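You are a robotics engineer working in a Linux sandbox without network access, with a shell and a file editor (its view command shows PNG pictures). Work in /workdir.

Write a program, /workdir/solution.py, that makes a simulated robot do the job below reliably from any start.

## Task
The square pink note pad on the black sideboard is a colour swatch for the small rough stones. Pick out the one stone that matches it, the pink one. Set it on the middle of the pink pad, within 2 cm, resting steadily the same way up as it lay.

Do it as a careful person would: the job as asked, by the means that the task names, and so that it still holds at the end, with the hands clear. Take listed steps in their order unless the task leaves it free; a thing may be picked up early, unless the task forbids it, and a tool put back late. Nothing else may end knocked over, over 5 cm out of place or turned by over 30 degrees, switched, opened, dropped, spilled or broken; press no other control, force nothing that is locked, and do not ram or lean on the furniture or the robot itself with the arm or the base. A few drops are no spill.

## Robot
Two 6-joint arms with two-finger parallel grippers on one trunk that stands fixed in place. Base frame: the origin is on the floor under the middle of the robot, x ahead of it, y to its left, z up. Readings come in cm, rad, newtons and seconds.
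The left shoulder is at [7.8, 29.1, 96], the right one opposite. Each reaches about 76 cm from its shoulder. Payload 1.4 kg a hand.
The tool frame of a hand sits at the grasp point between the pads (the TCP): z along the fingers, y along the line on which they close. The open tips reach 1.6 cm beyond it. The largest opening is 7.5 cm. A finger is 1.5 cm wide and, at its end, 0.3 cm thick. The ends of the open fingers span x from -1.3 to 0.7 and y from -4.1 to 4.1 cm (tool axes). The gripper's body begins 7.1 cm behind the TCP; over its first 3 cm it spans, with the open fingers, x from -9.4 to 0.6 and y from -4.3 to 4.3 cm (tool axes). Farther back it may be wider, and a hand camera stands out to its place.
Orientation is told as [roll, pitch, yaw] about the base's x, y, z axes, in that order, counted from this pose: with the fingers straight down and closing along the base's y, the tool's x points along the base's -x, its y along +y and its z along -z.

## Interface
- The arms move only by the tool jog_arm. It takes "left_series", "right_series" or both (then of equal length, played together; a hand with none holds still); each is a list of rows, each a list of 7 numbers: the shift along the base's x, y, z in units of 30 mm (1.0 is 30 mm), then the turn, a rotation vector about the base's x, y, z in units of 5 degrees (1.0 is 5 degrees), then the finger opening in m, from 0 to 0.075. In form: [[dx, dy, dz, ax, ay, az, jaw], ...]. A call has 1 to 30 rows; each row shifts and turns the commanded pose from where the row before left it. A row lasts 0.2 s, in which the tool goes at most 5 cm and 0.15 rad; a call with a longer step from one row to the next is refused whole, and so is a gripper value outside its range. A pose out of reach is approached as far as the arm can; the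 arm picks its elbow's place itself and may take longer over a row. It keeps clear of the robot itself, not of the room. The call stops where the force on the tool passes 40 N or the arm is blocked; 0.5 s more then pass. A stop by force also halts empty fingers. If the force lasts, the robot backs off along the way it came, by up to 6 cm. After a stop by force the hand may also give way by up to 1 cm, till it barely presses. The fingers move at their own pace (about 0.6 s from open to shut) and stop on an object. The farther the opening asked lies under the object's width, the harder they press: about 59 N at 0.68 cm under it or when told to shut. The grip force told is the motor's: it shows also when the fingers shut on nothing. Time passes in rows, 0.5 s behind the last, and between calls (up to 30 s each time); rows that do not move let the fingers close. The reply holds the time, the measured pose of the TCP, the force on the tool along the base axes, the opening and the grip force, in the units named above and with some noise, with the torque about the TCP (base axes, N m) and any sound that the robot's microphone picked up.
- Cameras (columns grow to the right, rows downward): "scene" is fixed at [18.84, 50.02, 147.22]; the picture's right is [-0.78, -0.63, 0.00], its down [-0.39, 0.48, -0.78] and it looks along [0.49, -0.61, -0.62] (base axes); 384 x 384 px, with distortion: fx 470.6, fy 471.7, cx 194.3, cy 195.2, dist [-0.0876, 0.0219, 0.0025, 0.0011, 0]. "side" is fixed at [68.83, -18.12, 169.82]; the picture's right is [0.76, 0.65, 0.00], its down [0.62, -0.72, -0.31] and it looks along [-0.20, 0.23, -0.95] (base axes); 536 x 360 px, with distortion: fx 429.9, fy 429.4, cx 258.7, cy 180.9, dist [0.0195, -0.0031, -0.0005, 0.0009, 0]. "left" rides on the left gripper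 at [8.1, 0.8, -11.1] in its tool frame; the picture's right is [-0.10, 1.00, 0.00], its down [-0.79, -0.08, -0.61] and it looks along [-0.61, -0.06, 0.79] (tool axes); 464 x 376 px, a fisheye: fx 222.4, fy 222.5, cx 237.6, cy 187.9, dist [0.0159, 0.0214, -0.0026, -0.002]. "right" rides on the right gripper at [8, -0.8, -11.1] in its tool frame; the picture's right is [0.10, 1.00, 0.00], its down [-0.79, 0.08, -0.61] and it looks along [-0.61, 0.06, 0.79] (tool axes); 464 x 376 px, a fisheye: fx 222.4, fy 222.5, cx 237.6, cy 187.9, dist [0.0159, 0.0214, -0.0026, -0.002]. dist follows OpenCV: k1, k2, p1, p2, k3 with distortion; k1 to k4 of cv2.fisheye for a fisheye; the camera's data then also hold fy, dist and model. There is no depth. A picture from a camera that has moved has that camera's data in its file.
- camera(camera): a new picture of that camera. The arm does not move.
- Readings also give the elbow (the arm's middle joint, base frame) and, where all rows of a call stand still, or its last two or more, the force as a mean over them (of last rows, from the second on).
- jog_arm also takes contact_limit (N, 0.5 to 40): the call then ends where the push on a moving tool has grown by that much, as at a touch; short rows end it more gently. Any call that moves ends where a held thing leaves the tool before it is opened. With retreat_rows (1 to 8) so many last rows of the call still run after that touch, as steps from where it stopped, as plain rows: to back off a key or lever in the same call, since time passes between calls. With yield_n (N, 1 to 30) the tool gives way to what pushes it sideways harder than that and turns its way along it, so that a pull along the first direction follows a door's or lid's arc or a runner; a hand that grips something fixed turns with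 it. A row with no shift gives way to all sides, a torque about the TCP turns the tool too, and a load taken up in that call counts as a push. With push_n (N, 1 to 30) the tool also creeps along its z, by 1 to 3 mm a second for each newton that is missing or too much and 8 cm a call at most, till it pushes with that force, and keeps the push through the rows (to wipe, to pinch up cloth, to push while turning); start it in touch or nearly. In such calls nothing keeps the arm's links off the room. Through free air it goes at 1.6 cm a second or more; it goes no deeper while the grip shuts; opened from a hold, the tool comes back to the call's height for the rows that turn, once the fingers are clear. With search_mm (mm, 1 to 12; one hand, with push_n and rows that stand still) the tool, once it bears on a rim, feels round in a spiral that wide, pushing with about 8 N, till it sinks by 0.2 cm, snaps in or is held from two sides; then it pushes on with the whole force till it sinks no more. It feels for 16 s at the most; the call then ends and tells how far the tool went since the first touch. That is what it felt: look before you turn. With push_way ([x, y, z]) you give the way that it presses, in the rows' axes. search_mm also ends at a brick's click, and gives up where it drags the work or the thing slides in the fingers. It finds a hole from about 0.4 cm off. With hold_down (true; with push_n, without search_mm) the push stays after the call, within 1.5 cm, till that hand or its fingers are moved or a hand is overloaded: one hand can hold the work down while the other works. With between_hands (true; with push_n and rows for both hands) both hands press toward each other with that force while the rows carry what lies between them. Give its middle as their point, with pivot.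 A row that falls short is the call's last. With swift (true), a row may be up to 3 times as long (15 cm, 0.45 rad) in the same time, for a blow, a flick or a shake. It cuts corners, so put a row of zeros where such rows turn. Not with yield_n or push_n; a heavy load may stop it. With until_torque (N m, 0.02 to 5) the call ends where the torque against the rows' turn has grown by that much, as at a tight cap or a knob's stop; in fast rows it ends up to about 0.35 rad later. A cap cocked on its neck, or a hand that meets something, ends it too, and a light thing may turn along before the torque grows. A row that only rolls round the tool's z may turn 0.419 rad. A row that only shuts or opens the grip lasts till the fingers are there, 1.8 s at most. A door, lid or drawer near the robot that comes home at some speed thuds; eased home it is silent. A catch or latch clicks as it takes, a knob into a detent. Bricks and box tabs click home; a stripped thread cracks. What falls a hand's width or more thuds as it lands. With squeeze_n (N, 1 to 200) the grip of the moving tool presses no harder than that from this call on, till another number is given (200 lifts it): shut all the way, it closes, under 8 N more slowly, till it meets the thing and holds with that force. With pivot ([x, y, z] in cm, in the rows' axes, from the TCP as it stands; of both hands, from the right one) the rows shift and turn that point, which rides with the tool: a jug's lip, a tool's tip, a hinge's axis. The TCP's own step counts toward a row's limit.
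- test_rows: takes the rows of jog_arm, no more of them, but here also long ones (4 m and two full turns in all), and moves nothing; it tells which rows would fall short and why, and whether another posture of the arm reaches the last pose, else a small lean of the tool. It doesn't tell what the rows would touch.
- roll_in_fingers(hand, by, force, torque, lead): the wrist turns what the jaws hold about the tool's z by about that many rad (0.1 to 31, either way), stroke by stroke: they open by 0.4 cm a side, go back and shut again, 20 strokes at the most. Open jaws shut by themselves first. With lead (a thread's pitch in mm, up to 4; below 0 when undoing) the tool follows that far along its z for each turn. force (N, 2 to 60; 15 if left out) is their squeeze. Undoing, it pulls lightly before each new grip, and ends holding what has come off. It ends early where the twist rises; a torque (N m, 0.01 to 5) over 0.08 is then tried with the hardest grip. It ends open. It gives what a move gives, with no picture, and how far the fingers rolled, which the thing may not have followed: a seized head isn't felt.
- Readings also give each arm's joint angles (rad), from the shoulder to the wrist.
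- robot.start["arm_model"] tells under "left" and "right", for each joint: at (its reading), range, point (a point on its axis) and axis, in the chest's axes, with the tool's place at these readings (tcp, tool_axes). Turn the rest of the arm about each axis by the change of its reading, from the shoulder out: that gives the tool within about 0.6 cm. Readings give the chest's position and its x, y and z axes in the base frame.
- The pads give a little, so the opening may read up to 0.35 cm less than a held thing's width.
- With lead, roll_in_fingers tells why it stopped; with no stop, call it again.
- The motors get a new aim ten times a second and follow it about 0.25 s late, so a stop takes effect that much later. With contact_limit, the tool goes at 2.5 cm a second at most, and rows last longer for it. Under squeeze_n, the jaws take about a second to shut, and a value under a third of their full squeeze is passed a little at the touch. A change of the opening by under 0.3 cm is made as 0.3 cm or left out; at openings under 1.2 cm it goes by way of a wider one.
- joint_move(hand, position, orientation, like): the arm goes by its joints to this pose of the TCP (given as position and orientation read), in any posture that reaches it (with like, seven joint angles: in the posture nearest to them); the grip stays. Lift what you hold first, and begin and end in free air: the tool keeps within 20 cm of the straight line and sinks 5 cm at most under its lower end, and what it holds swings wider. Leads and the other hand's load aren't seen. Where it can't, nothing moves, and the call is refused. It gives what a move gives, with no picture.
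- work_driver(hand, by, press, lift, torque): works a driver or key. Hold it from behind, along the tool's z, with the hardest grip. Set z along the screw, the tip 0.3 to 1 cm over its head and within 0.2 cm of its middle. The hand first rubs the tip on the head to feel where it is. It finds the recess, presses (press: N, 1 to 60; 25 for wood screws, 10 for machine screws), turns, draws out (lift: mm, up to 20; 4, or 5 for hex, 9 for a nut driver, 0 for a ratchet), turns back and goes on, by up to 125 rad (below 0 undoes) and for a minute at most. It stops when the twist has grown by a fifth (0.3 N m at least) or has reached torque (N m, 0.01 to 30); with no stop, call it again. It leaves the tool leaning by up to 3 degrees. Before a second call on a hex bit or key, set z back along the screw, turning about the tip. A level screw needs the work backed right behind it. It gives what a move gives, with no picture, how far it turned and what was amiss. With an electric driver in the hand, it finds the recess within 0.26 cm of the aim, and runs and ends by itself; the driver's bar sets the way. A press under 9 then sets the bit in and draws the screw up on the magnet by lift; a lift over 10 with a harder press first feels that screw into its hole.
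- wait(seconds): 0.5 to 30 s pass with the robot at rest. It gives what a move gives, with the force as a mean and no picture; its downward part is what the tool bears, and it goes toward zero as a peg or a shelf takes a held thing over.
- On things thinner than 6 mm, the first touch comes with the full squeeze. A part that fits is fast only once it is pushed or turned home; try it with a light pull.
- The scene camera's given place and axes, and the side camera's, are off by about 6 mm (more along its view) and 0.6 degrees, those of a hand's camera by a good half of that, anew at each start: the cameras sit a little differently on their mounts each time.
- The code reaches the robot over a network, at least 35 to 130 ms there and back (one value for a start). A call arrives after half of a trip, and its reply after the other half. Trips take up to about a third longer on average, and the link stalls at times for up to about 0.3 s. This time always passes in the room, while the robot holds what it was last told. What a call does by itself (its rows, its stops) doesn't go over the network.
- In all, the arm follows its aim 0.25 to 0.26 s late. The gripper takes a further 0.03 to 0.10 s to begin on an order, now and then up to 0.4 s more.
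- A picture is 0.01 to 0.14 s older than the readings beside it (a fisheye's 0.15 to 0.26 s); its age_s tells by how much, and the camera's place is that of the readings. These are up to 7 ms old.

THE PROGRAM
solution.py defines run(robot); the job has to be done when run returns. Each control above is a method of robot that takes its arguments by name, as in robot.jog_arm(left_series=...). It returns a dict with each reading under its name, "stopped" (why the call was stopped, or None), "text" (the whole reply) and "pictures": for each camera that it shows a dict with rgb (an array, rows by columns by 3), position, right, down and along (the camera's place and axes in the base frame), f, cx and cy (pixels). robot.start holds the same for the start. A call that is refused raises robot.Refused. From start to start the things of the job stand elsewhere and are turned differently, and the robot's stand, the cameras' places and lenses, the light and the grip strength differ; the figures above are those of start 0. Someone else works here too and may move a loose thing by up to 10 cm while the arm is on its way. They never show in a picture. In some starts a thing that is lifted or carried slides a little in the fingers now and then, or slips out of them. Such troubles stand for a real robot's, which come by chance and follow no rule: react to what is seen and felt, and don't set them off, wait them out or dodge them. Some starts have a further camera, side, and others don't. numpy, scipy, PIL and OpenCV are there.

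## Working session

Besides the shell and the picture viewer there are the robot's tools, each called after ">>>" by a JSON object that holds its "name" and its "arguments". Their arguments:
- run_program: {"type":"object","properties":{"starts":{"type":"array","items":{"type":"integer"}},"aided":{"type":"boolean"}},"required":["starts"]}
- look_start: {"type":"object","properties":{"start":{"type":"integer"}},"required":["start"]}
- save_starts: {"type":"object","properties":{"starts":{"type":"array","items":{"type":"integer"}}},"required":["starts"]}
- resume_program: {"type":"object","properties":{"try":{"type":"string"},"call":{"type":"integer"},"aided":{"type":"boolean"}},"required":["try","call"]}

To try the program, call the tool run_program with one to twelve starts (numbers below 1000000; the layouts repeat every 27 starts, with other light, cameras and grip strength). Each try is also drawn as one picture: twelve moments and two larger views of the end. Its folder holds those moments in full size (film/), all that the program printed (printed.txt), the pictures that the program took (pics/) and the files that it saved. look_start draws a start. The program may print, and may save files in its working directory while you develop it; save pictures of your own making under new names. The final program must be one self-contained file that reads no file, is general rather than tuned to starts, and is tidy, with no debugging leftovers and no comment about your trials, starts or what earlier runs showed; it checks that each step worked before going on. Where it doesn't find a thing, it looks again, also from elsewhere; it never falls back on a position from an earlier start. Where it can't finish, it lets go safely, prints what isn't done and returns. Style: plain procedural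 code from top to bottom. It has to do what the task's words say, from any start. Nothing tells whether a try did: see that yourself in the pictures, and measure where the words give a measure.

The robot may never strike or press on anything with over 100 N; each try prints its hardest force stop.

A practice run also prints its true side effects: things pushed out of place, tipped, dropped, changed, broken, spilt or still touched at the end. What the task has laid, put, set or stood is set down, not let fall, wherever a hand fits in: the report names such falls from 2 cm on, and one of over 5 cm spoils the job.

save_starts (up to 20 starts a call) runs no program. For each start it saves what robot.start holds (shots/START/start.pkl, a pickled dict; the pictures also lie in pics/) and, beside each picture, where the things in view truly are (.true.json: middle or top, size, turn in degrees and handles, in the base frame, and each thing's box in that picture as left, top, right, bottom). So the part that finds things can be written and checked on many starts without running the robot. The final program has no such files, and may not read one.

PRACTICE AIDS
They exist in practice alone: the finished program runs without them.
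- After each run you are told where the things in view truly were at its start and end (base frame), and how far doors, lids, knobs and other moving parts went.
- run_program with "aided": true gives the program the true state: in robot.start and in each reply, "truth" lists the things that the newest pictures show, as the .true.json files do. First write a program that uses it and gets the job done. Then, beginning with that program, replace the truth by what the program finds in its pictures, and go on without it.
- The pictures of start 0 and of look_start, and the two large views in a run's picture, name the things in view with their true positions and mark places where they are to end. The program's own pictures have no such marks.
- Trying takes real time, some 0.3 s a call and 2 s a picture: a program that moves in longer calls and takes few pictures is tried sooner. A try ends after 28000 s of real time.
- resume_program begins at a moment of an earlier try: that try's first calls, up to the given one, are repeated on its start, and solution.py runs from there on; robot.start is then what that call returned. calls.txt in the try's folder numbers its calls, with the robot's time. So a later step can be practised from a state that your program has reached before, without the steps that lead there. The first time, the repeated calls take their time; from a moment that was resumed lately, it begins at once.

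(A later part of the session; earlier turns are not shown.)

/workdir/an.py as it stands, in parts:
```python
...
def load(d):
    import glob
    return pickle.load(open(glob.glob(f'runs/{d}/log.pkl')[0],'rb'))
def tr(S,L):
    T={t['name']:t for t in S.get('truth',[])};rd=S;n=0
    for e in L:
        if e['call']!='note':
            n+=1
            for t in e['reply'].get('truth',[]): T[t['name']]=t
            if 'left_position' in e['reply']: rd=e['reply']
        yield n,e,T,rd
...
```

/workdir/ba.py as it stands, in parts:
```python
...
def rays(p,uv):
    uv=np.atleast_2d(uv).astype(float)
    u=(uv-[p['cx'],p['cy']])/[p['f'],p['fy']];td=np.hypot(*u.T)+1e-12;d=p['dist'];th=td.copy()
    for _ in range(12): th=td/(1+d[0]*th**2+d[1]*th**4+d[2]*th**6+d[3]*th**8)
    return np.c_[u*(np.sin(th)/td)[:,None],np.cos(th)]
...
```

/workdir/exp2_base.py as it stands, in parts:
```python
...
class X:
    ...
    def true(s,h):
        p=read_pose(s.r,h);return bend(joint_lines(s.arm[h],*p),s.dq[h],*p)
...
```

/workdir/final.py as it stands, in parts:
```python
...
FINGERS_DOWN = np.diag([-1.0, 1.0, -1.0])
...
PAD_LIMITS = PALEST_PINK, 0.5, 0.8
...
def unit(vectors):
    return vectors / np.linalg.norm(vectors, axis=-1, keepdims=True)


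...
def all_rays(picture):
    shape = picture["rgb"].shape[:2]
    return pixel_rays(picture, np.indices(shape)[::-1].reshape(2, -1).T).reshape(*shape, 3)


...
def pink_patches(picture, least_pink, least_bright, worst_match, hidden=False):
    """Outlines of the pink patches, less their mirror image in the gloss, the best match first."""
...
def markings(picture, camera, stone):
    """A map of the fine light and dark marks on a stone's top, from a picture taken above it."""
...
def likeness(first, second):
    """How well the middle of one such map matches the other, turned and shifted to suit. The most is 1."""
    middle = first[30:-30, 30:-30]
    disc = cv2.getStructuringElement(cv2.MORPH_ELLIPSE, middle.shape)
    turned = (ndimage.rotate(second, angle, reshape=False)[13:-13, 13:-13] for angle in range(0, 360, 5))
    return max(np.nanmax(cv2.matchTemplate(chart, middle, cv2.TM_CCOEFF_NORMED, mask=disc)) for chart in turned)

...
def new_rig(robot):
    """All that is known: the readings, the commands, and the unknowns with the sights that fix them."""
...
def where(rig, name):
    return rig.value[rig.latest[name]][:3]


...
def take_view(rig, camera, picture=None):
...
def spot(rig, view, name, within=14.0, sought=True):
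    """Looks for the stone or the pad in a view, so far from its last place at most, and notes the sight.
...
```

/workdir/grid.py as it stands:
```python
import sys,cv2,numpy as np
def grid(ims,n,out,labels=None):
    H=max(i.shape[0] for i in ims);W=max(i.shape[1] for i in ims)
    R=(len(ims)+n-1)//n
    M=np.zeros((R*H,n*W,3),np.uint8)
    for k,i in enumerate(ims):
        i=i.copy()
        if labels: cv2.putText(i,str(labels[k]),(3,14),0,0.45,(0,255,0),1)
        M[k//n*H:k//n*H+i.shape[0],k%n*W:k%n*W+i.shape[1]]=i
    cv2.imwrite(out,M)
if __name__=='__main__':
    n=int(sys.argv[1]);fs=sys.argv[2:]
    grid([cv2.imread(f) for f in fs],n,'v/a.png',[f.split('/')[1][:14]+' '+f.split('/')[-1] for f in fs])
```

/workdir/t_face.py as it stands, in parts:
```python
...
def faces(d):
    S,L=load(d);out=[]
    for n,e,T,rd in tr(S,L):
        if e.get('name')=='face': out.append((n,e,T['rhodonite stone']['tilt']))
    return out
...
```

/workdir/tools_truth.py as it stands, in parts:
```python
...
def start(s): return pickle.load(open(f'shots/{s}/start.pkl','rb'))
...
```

```bash
cd /workdir && export OMP_NUM_THREADS=1 OPENBLAS_NUM_THREADS=1; python an.py 029_start70 njc 0 16 | cut -c1-170; cat > t_f.py <<'EOF'
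from an import *
from grid import grid
ims=[];lab=[]
for d in sys.argv[1:]:
    S,L=load(d);first=None
    for n,e,T,rd in tr(S,L):
        if e['call']=='note' and e['name']=='face':
            m=markings(e['picture'],e['camera'],e['stone']);first=m if first is None else first
            p=e['picture'];rays=all_rays(p);y,x=np.unravel_index((rays@(unit(e['stone']-e['camera'][0])@e['camera'][1])).argmax(),rays.shape[:2])
            cr=cv2.warpAffine(p['rgb'],np.c_[1.3*np.eye(2),65-1.3*np.array([x,y])],(130,130),flags=cv2.INTER_CUBIC)[...,::-1]
            ch=cv2.cvtColor(cv2.resize(np.uint8(np.clip(128+m*500,0,255)),(130,130)),cv2.COLOR_GRAY2BGR)
            ims.append(np.vstack([cr,ch]));lab.append('%d T%d %.2f'%(n,T['rhodonite stone']['tilt'],likeness(first,m)))
grid(ims,12,'v/a.png',lab)
EOF
python t_f.py 029_start70 029_start65; python - <<'EOF'
from an import *
S,L=load('029_start70');p=S['pictures']['scene'];im=p['rgb'].copy()
for i,px in enumerate(pink_patches(p,*PAD_LIMITS)): im[px[:,1],px[:,0]]=(0,255,0) if i==0 else (0,120,255);print(i,px.mean(0),len(px))
print(list(S['pictures']),p['position']);cv2.imwrite('v/b.png',cv2.resize(im[...,::-1],None,fx=1.6,fy=1.6))
EOF
```

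```text
0    scene ('pad', 6) dm 1.9 err [-77.0  73.5  -0.3] [6.8] dq [ 0.0 -0.0  0.0 -0.0 -0.0  0.0]
0    scene ('stone', 7) dm 0.0 err [ 0.7 -1.6  0.5] [] dq [ 0.0 -0.0  0.0 -0.0 -0.0  0.0]
1 r park [ 26.2 -30.1 101.7] t1 w 7.5 lag [-0.1  0.0  0.1] st [61.4, 16.1, 83.5] 0  
2 l survey/measure [ 47.3  18.5 100.5] t29 w 5.99 lag [ 0.3 -0.0 -0.1] st [61.4, 16.1, 83.5] 0  
3 camera left do_job/survey/measure/take_view
3    left ('stone', 7) dm 1.0 err [ 0.9 -1.1  0.4] [] dq [-0.2  1.5 -0.6  1.2  0.6  0.6]
4 l survey/measure [13.3 41.1 98.8] t32 w 5.99 lag [-29.6  18.9  -0.9] st [61.4, 16.1, 83.5] 0  SHORT
5 camera left do_job/survey/measure/take_view
6 l survey/measure/search [ 35.1   9.3 105.2] t45 w 5.99 lag [0.3 0.1 0.4] st [61.4, 16.1, 83.5] 0  
7 camera left do_job/survey/measure/search/take_view
7    left ('pad', 11) dm 1.6 err [ 5.9 -6.9 -2.8] [8.8] dq [-0.2  2.2 -1.1  1.9  0.1  1.2]
8 l survey/measure [53.7 -7.1 94.8] t38 w 5.99 lag [-0.1 -0.0 -0.5] st [61.4, 16.1, 83.5] 0  
9 camera left do_job/survey/measure/take_view
9    left ('pad', 11) dm 6.4 err [ 0.1  0.0 -0.0] [7.4] dq [-0.7  2.1 -0.2  2.8 -2.3 -1.0]
10 l top_face/measure [61.6  7.4 88.6] t40 w 3.0 lag [0.3 0.7 0.9] st [61.4, 16.1, 83.5] 0  
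11 camera left do_job/top_face/measure/take_view
11    left ('stone', 7) dm 6.3 err [ 0.2  0.2 -1.3] [] dq [-0.8  2.0 -0.2  2.6 -2.3 -0.2]
12 l transfer/transfer/pick/measure [48.7  5.0 94.3] t30 w 5.99 lag [0.1 0.5 0.7] st [61.4, 16.1, 83.5] 0  
13 camera left do_job/transfer/transfer/pick/measure/take_view
13    left ('pad', 11) dm 7.7 err [-0.6 -0.1 -0.8] [7.6] dq [ 0.1  2.5 -1.0  4.1 -0.9 -3.7]
13    left ('stone', 7) dm 7.6 err [-0.7  0.7 -1.8] [] dq [-0.2  3.0 -2.2  5.2 -1.3 -2.4]
14 l transfer/transfer/pick/measure [57.7  7.8 89.5] t49 w 5.99 lag [ 0.2  0.6 -0.5] st [61.4, 16.1, 83.5] 0  
15 camera left do_job/transfer/transfer/pick/measure/take_view
15    left ('pad', 11) dm 1.8 err [-1.1  0.2 -0.3] [7.4] dq [-0.2  3.1 -2.6  5.5 -1.2 -2.3]
15    left ('stone', 7) dm 2.3 err [-0.4  0.4 -1.7] [] dq [-0.1  2.8 -2.1  5.0 -1.0 -2.0]
16 l transfer/transfer/pick/measure [60.6 16.1 88.7] t49 w 5.99 lag [ 0.3  0.5 -0.2] st [61.4, 16.1, 83.5] 0  
0 [264.0 198.7] 34
1 [37.0 49.6] 67
2 [230.9 273.4] 120
3 [14.1 44.2] 58
4 [52.2 88.5] 37
5 [53.6 77.3] 20
6 [40.9  4.1] 14
7 [37.2 30.7] 19
8 [378.9 304.2] 14
['scene', 'right', 'left', 'side'] [ 56.1 -58.1 183.1]
```

View /workdir/v/a.png

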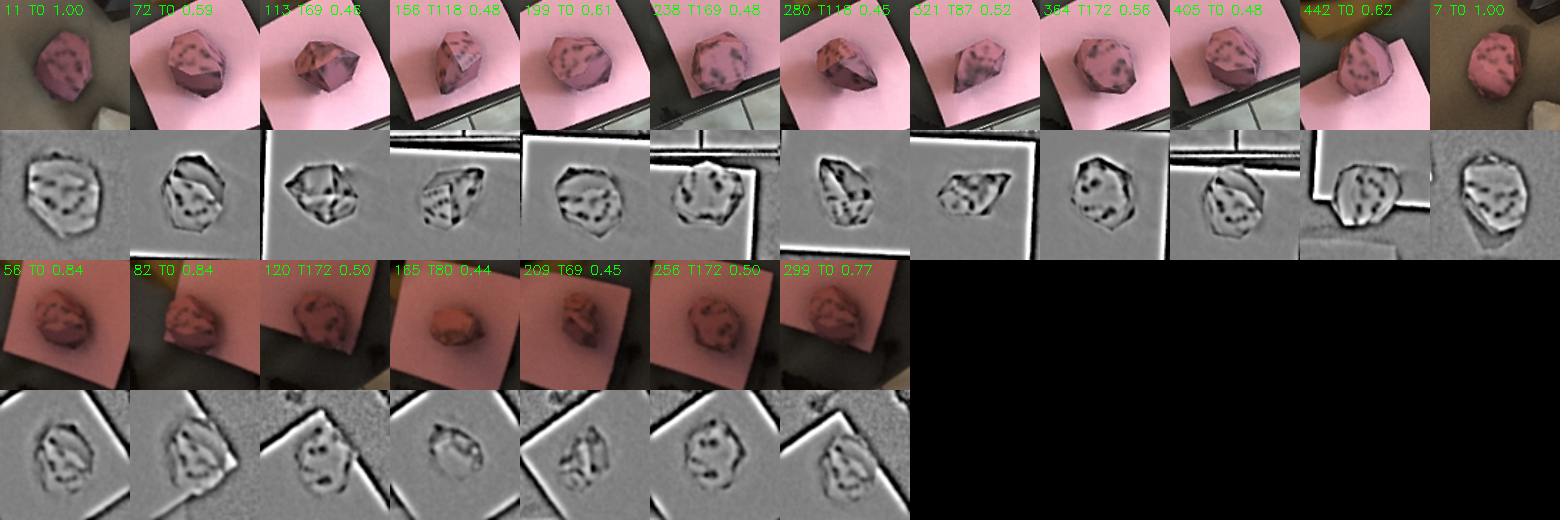

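View /workdir/v/b.png

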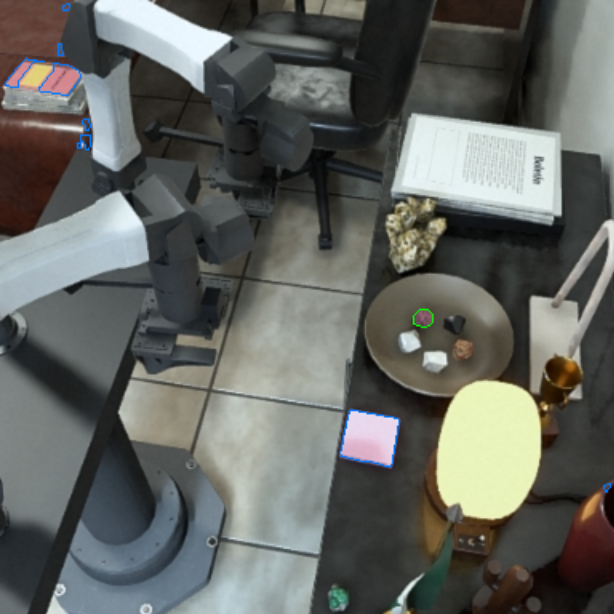

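```bash
cd /workdir && export OMP_NUM_THREADS=1 OPENBLAS_NUM_THREADS=1; cat > t_f2.py <<'EOF'
from an import *
import glob
F=[]
for f in sorted(glob.glob('runs/02[2-9]*')+glob.glob('runs/03*')):
    d=f[5:];S,L=load(d)
    for n,e,T,rd in tr(S,L):
        if e['call']=='note' and e['name']=='face' and 'rhodonite stone' in T:
            F.append(dict(d=d,n=n,tilt=T['rhodonite stone']['tilt'],p=e['picture'],cam=e['camera'],stone=e['stone'],m=markings(e['picture'],e['camera'],e['stone'])))
pickle.dump(F,open('/tmp/faces.pkl','wb'));print(len(F))
EOF
python t_f2.py; cat > t_f3.py <<'EOF'
from an import *
from multiprocessing import Pool
F=pickle.load(open('/tmp/faces.pkl','rb'));first={};P=[]
for i,f in enumerate(F):
    if f['d'] in first: P.append((first[f['d']],i))
    else: first[f['d']]=i
SC=[.78,.85,.92,1,1.08,1.17,1.27]
def like(a,b,half=15):
    middle=a[45-half:46+half,45-half:46+half];disc=cv2.getStructuringElement(cv2.MORPH_ELLIPSE,middle.shape);out=[]
    for s in SC:
        out.append(max(np.nanmax(cv2.matchTemplate(cv2.warpAffine(b,cv2.getRotationMatrix2D((45,45),an,s),b.shape,flags=cv2.INTER_CUBIC)[13:-13,13:-13],middle,cv2.TM_CCOEFF_NORMED,mask=disc)) for an in range(0,360,5)))
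    return out
def one(p): return like(F[p[0]]['m'],F[p[1]]['m'])
if __name__=='__main__':
    R=np.array(Pool(2).map(one,P));same=np.array([F[j]['tilt']<20 for i,j in P]);np.set_printoptions(precision=2);pickle.dump((P,R,same),open('/tmp/f3.pkl','wb'))
    print(same.sum(),(~same).sum())
    for nm,ix in(('1',[3]),('3',[1,3,5]),('5',[1,2,3,4,5]),('7',range(7))):
        s=R[:,ix].max(1);print(nm,'same',np.sort(s[same])[:10],'other',np.sort(s[~same])[-8:])
    for k in np.flatnonzero(same&(R[:,3]<.72)): print(F[P[k][1]]['d'],F[P[k][1]]['n'],R[k])
EOF
time python t_f3.py
```

```text
227
115 66
1 same [0.42 0.43 0.48 0.49 0.54 0.57 0.59 0.61 0.61 0.62] other [0.52 0.52 0.53 0.53 0.54 0.54 0.56 0.72]
3 same [0.54 0.60 0.61 0.62 0.69 0.72 0.73 0.74 0.74 0.74] other [0.58 0.59 0.59 0.60 0.60 0.60 0.61 0.77]
5 same [0.57 0.61 0.62 0.64 0.69 0.73 0.74 0.75 0.75 0.76] other [0.58 0.59 0.59 0.60 0.60 0.60 0.61 0.80]
7 same [0.57 0.61 0.62 0.64 0.69 0.73 0.74 0.75 0.75 0.76] other [0.59 0.59 0.59 0.60 0.62 0.62 0.64 0.80]
023_start39 211 [0.42 0.43 0.48 0.61 0.58 0.50 0.47]
023_start39 230 [0.39 0.46 0.49 0.54 0.57 0.51 0.52]
024_start37 124 [0.63 0.77 0.74 0.49 0.46 0.45 0.43]
024_start39 136 [0.49 0.60 0.64 0.57 0.49 0.49 0.46]
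024_start39 212 [0.48 0.62 0.50 0.42 0.41 0.40 0.41]
024_start39 348 [0.44 0.69 0.69 0.43 0.45 0.40 0.38]
025_start50 38 [0.75 0.89 0.88 0.66 0.50 0.49 0.45]
029_start67 55 [0.44 0.47 0.56 0.72 0.77 0.72 0.57]
029_start70 72 [0.42 0.46 0.49 0.59 0.83 0.95 0.86]
029_start70 199 [0.41 0.47 0.50 0.61 0.83 0.96 0.91]
029_start70 405 [0.41 0.47 0.49 0.48 0.74 0.92 0.90]
029_start70 442 [0.44 0.47 0.47 0.62 0.81 0.90 0.88]
real	1m11.432s
user	2m19.590s
sys	0m0.132s
```

```bash
cd /workdir && export OMP_NUM_THREADS=1 OPENBLAS_NUM_THREADS=1; cat > t_init.py <<'EOF'
from an import *
import glob,json
bad=0;E=[]
for f in sorted(glob.glob('shots/*/start.pkl'),key=lambda f:int(f.split('/')[1])):
    S=pickle.load(open(f,'rb'));rig=new_rig(SimpleNamespace(start=S));T={}
    for j in glob.glob(f[:-9]+'**/*.true.json',recursive=True):
        J=json.load(open(j));J=J['things'] if isinstance(J,dict) and 'things' in J else J
        for t in J: T[t['name']]=t
    out=[]
    for name,tn in(('pad','sticky notes'),('stone','rhodonite stone')):
        ok=any(spot(rig,take_view(rig,c,S['pictures'][c]),name) for c in rig.fixed_cameras)
        if not ok:
            out.append(name+' unseen')
            if name=='pad': break
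        elif tn not in T: out.append(name+' no truth %s'%where(rig,name))
        else:
            e=where(rig,name)-T[tn]['centre'];E.append(e)
            if np.linalg.norm(e[:2])>4: out.append('%s off %s'%(name,e))
    if out: print(f,rig.fixed_cameras,out)
print(len(E))
EOF
python t_init.py
```

```text
shots/70/start.pkl ['scene', 'side'] ['pad off [-77.0  73.5   0.2]']
200
```

```bash
cd /workdir && export OMP_NUM_THREADS=1 OPENBLAS_NUM_THREADS=1; cat > t_f4.py <<'EOF'
from an import *
from grid import grid
F=pickle.load(open('/tmp/faces.pkl','rb'));P,R,same=pickle.load(open('/tmp/f3.pkl','rb'));s=R[:,1:6].max(1);ims=[];lab=[]
def tile(f):
    p=f['p'];rays=all_rays(p);y,x=np.unravel_index((rays@(unit(f['stone']-f['cam'][0])@f['cam'][1])).argmax(),rays.shape[:2])
    cr=cv2.warpAffine(p['rgb'],np.c_[1.3*np.eye(2),65-1.3*np.array([x,y])],(130,130),flags=cv2.INTER_CUBIC)[...,::-1]
    return np.hstack([cr,cv2.cvtColor(cv2.resize(np.uint8(np.clip(128+f['m']*500,0,255)),(130,130)),cv2.COLOR_GRAY2BGR)])
for k in np.flatnonzero((same&(s<.74))|(~same&(s>.605))):
    a,b=F[P[k][0]],F[P[k][1]];ims.append(np.vstack([tile(a),tile(b)]));lab.append('%s %d T%d %.2f'%(b['d'],b['n'],b['tilt'],s[k]))
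grid(ims,5,'v/a.png',lab)
EOF
python t_f4.py
```

```text
(no output)
```

View /workdir/v/a.png

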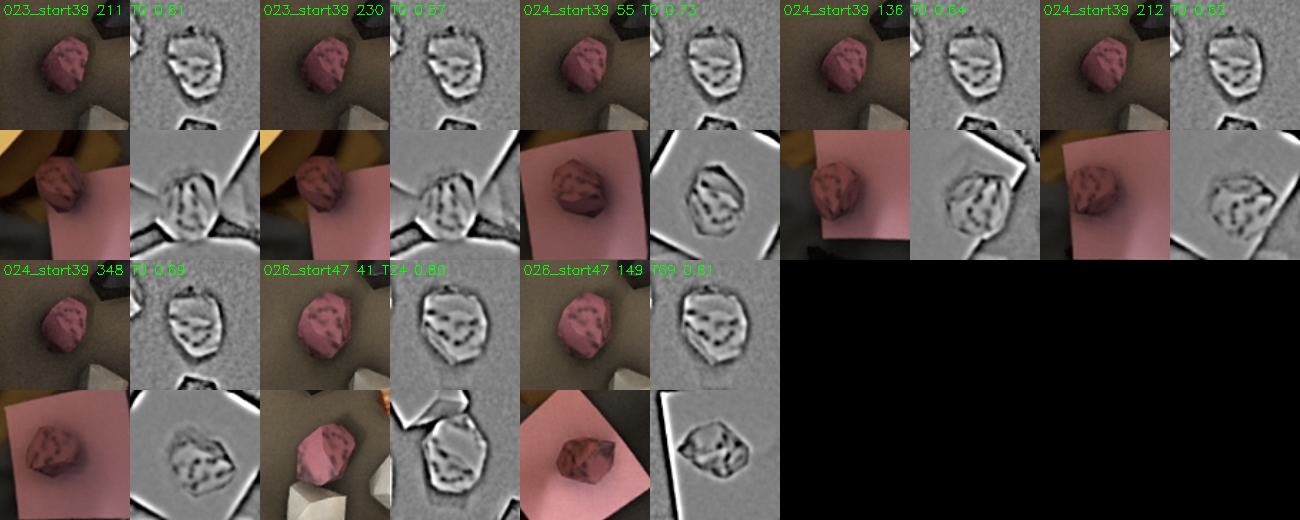

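```bash
cd /workdir && export OMP_NUM_THREADS=1 OPENBLAS_NUM_THREADS=1; cat > t_tumble.py <<'EOF'
from an import *
import glob
np.set_printoptions(precision=1);N=0;out=[]
for f in sorted(glob.glob('runs/01[6-9]*')+glob.glob('runs/0[23]*')):
    d=f[5:]
    try: S,L=load(d)
    except Exception: continue
    E=[(n,e,dict(T),rd) for n,e,T,rd in tr(S,L) if e['call']=='jog_arm' and 'rhodonite stone' in T];hold=None
    for i,(n,e,T,rd) in enumerate(E):
        h='left' if 'left_series' in e['args'] else 'right';jaw=e['args'][h+'_series'][-1][-1];st=T['rhodonite stone'];w=rd[h+'_gripper_width']
        R=Rotation.from_euler('xyz',rd[h+'_orientation']).as_matrix()@FINGERS_DOWN;rel=(np.array(st['centre'])-rd[h+'_position'])@R;tl=np.degrees(np.arccos(-R[2,2]))
        if jaw==0 and w>1.2 and hold is None and 'pick' in e['stack']: hold=dict(t0=st['tilt'],tl=tl,rel=rel,w=w,dev=0,sl=0,side=False)
        elif hold and jaw==0 and 'left the tool' in (rd['stopped'] or ''): hold=None
        elif hold and jaw==0:
            hold['side']|=abs(R[2,1])>.3;hold['last']=st['tilt'];hold['dev']=abs(st['tilt']-abs(tl-hold['tl']));hold['sl']=np.linalg.norm(rel-hold['rel']);hold['w1']=w
        elif hold:
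            if hold['t0']<12 and not hold['side'] and 'last' in hold:
                N+=1;end=E[min(i+2,len(E)-1)][2]['rhodonite stone']['tilt']
                if end>3 or hold['dev']>8 or hold['sl']>.9: print(d,n,h,'tilt before release',hold['last'],'dev %.0f slide %.1f'%(hold['dev'],hold['sl']),'w',hold['w'],hold['w1'],'end',end)
            hold=None
print(N)
EOF
python t_tumble.py
```

```text
018_start0 46 left tilt before release 4 dev 9 slide 1.5 w 2.72 2.69 end 0
018_start11 72 left tilt before release 10 dev 2 slide 1.5 w 2.47 2.23 end 0
018_start19 65 left tilt before release 3 dev 5 slide 1.3 w 2.81 2.77 end 0
019_start19 41 left tilt before release 2 dev 2 slide 1.1 w 2.77 2.77 end 0
020_start0 42 left tilt before release 6 dev 6 slide 1.4 w 2.81 2.77 end 0
020_start11 44 left tilt before release 7 dev 5 slide 0.9 w 2.62 2.59 end 0
020_start27 36 left tilt before release 12 dev 1 slide 1.3 w 2.76 2.76 end 0
021_start28 38 left tilt before release 0 dev 2 slide 1.6 w 2.75 2.75 end 0
021_start29 38 left tilt before release 3 dev 4 slide 1.1 w 2.76 2.74 end 0
021_start38 34 left tilt before release 4 dev 10 slide 1.1 w 2.78 2.73 end 0
021_start43 39 left tilt before release 2 dev 1 slide 1.2 w 2.74 2.74 end 0
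022_start11 44 left tilt before release 4 dev 7 slide 1.3 w 2.78 2.71 end 0
023_start43 42 left tilt before release 3 dev 2 slide 1.0 w 2.7 2.7 end 0
024_start37 78 right tilt before release 98 dev 77 slide 0.7 w 2.91 2.88 end 69
024_start37 160 right tilt before release 99 dev 79 slide 0.7 w 3.3 3.3 end 117
024_start37 271 right tilt before release 105 dev 85 slide 0.6 w 3.17 3.01 end 117
024_start39 86 right tilt before release 100 dev 80 slide 2.3 w 2.97 2.97 end 69
024_start39 167 right tilt before release 99 dev 78 slide 2.4 w 2.97 2.75 end 93
024_start39 246 right tilt before release 101 dev 81 slide 2.3 w 3.4 3.27 end 117
024_start43 38 left tilt before release 2 dev 1 slide 1.1 w 2.7 2.7 end 0
024_start43 78 right tilt before release 100 dev 77 slide 0.9 w 2.98 2.98 end 87
024_start43 232 right tilt before release 100 dev 76 slide 0.9 w 3.32 3.32 end 169
025_start11 59 left tilt before release 6 dev 7 slide 1.0 w 2.78 2.64 end 0
025_start46 40 left tilt before release 1 dev 0 slide 1.2 w 2.86 2.86 end 0
025_start48 114 right tilt before release 86 dev 75 slide 0.6 w 2.94 2.94 end 0
025_start48 164 right tilt before release 25 dev 25 slide 0.3 w 3.42 2.85 end 0
025_start50 123 left tilt before release 3 dev 10 slide 0.5 w 2.94 2.86 end 0
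025_start50 207 right tilt before release 79 dev 71 slide 1.0 w 2.72 2.72 end 0
025_start51 84 left tilt before release 1 dev 12 slide 0.3 w 2.92 2.9 end 0
025_start51 139 right tilt before release 91 dev 77 slide 0.3 w 3.08 3.08 end 87
025_start52 89 right tilt before release 91 dev 76 slide 0.3 w 2.78 2.78 end 0
025_start52 130 right tilt before release 91 dev 76 slide 0.3 w 3.29 3.28 end 118
026_start11 44 left tilt before release 6 dev 6 slide 1.1 w 2.76 2.69 end 0
026_start45 92 right tilt before release 96 dev 75 slide 2.4 w 2.97 2.96 end 69
026_start47 142 right tilt before release 95 dev 73 slide 0.9 w 3.18 3.14 end 69
026_start51 90 right tilt before release 98 dev 77 slide 0.3 w 2.94 2.94 end 87
026_start52 96 right tilt before release 99 dev 77 slide 0.4 w 2.78 2.78 end 87
027_start45 96 right tilt before release 101 dev 84 slide 2.4 w 2.9 2.89 end 0
027_start45 143 right tilt before release 102 dev 86 slide 2.4 w 3.43 3.43 end 118
027_start53 70 left tilt before release 8 dev 1 slide 0.9 w 2.85 2.74 end 0
027_start53 125 right tilt before release 103 dev 89 slide 0.7 w 3.01 3.01 end 69
027_start55 122 right tilt before release 101 dev 83 slide 0.4 w 2.96 2.94 end 87
027_start56 91 right tilt before release 102 dev 85 slide 1.0 w 2.95 2.95 end 177
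027_start57 161 right tilt before release 100 dev 86 slide 0.9 w 3.19 3.08 end 87
027_start58 94 left tilt before release 19 dev 19 slide 1.0 w 2.15 1.87 end 0
027_start58 147 right tilt before release 104 dev 85 slide 0.4 w 3.2 3.2 end 87
027_start59 87 right tilt before release 100 dev 81 slide 1.1 w 2.97 2.95 end 87
028_start11 54 left tilt before release 8 dev 5 slide 1.0 w 2.78 2.76 end 0
028_start55 48 left tilt before release 4 dev 3 slide 1.4 w 2.77 2.75 end 0
028_start58 42 left tilt before release 2 dev 1 slide 1.0 w 2.73 2.73 end 0
028_start61 93 left tilt before release 2 dev 10 slide 0.3 w 2.83 2.81 end 0
029_start65 42 left tilt before release 5 dev 8 slide 1.1 w 2.75 2.74 end 0
029_start65 115 right tilt before release 104 dev 89 slide 1.0 w 2.96 2.96 end 172
029_start66 93 right tilt before release 100 dev 84 slide 2.3 w 2.98 2.98 end 172
029_start67 91 right tilt before release 102 dev 83 slide 0.6 w 2.94 2.94 end 87
029_start68 91 right tilt before release 102 dev 84 slide 0.9 w 2.9 2.81 end 172
029_start69 95 right tilt before release 89 dev 74 slide 1.0 w 2.97 2.97 end 0
029_start69 142 right tilt before release 101 dev 85 slide 1.1 w 3.48 3.48 end 118
029_start70 106 right tilt before release 102 dev 83 slide 0.9 w 2.97 2.97 end 69
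029_start70 233 right tilt before release 102 dev 84 slide 0.9 w 2.8 2.8 end 169
135
```

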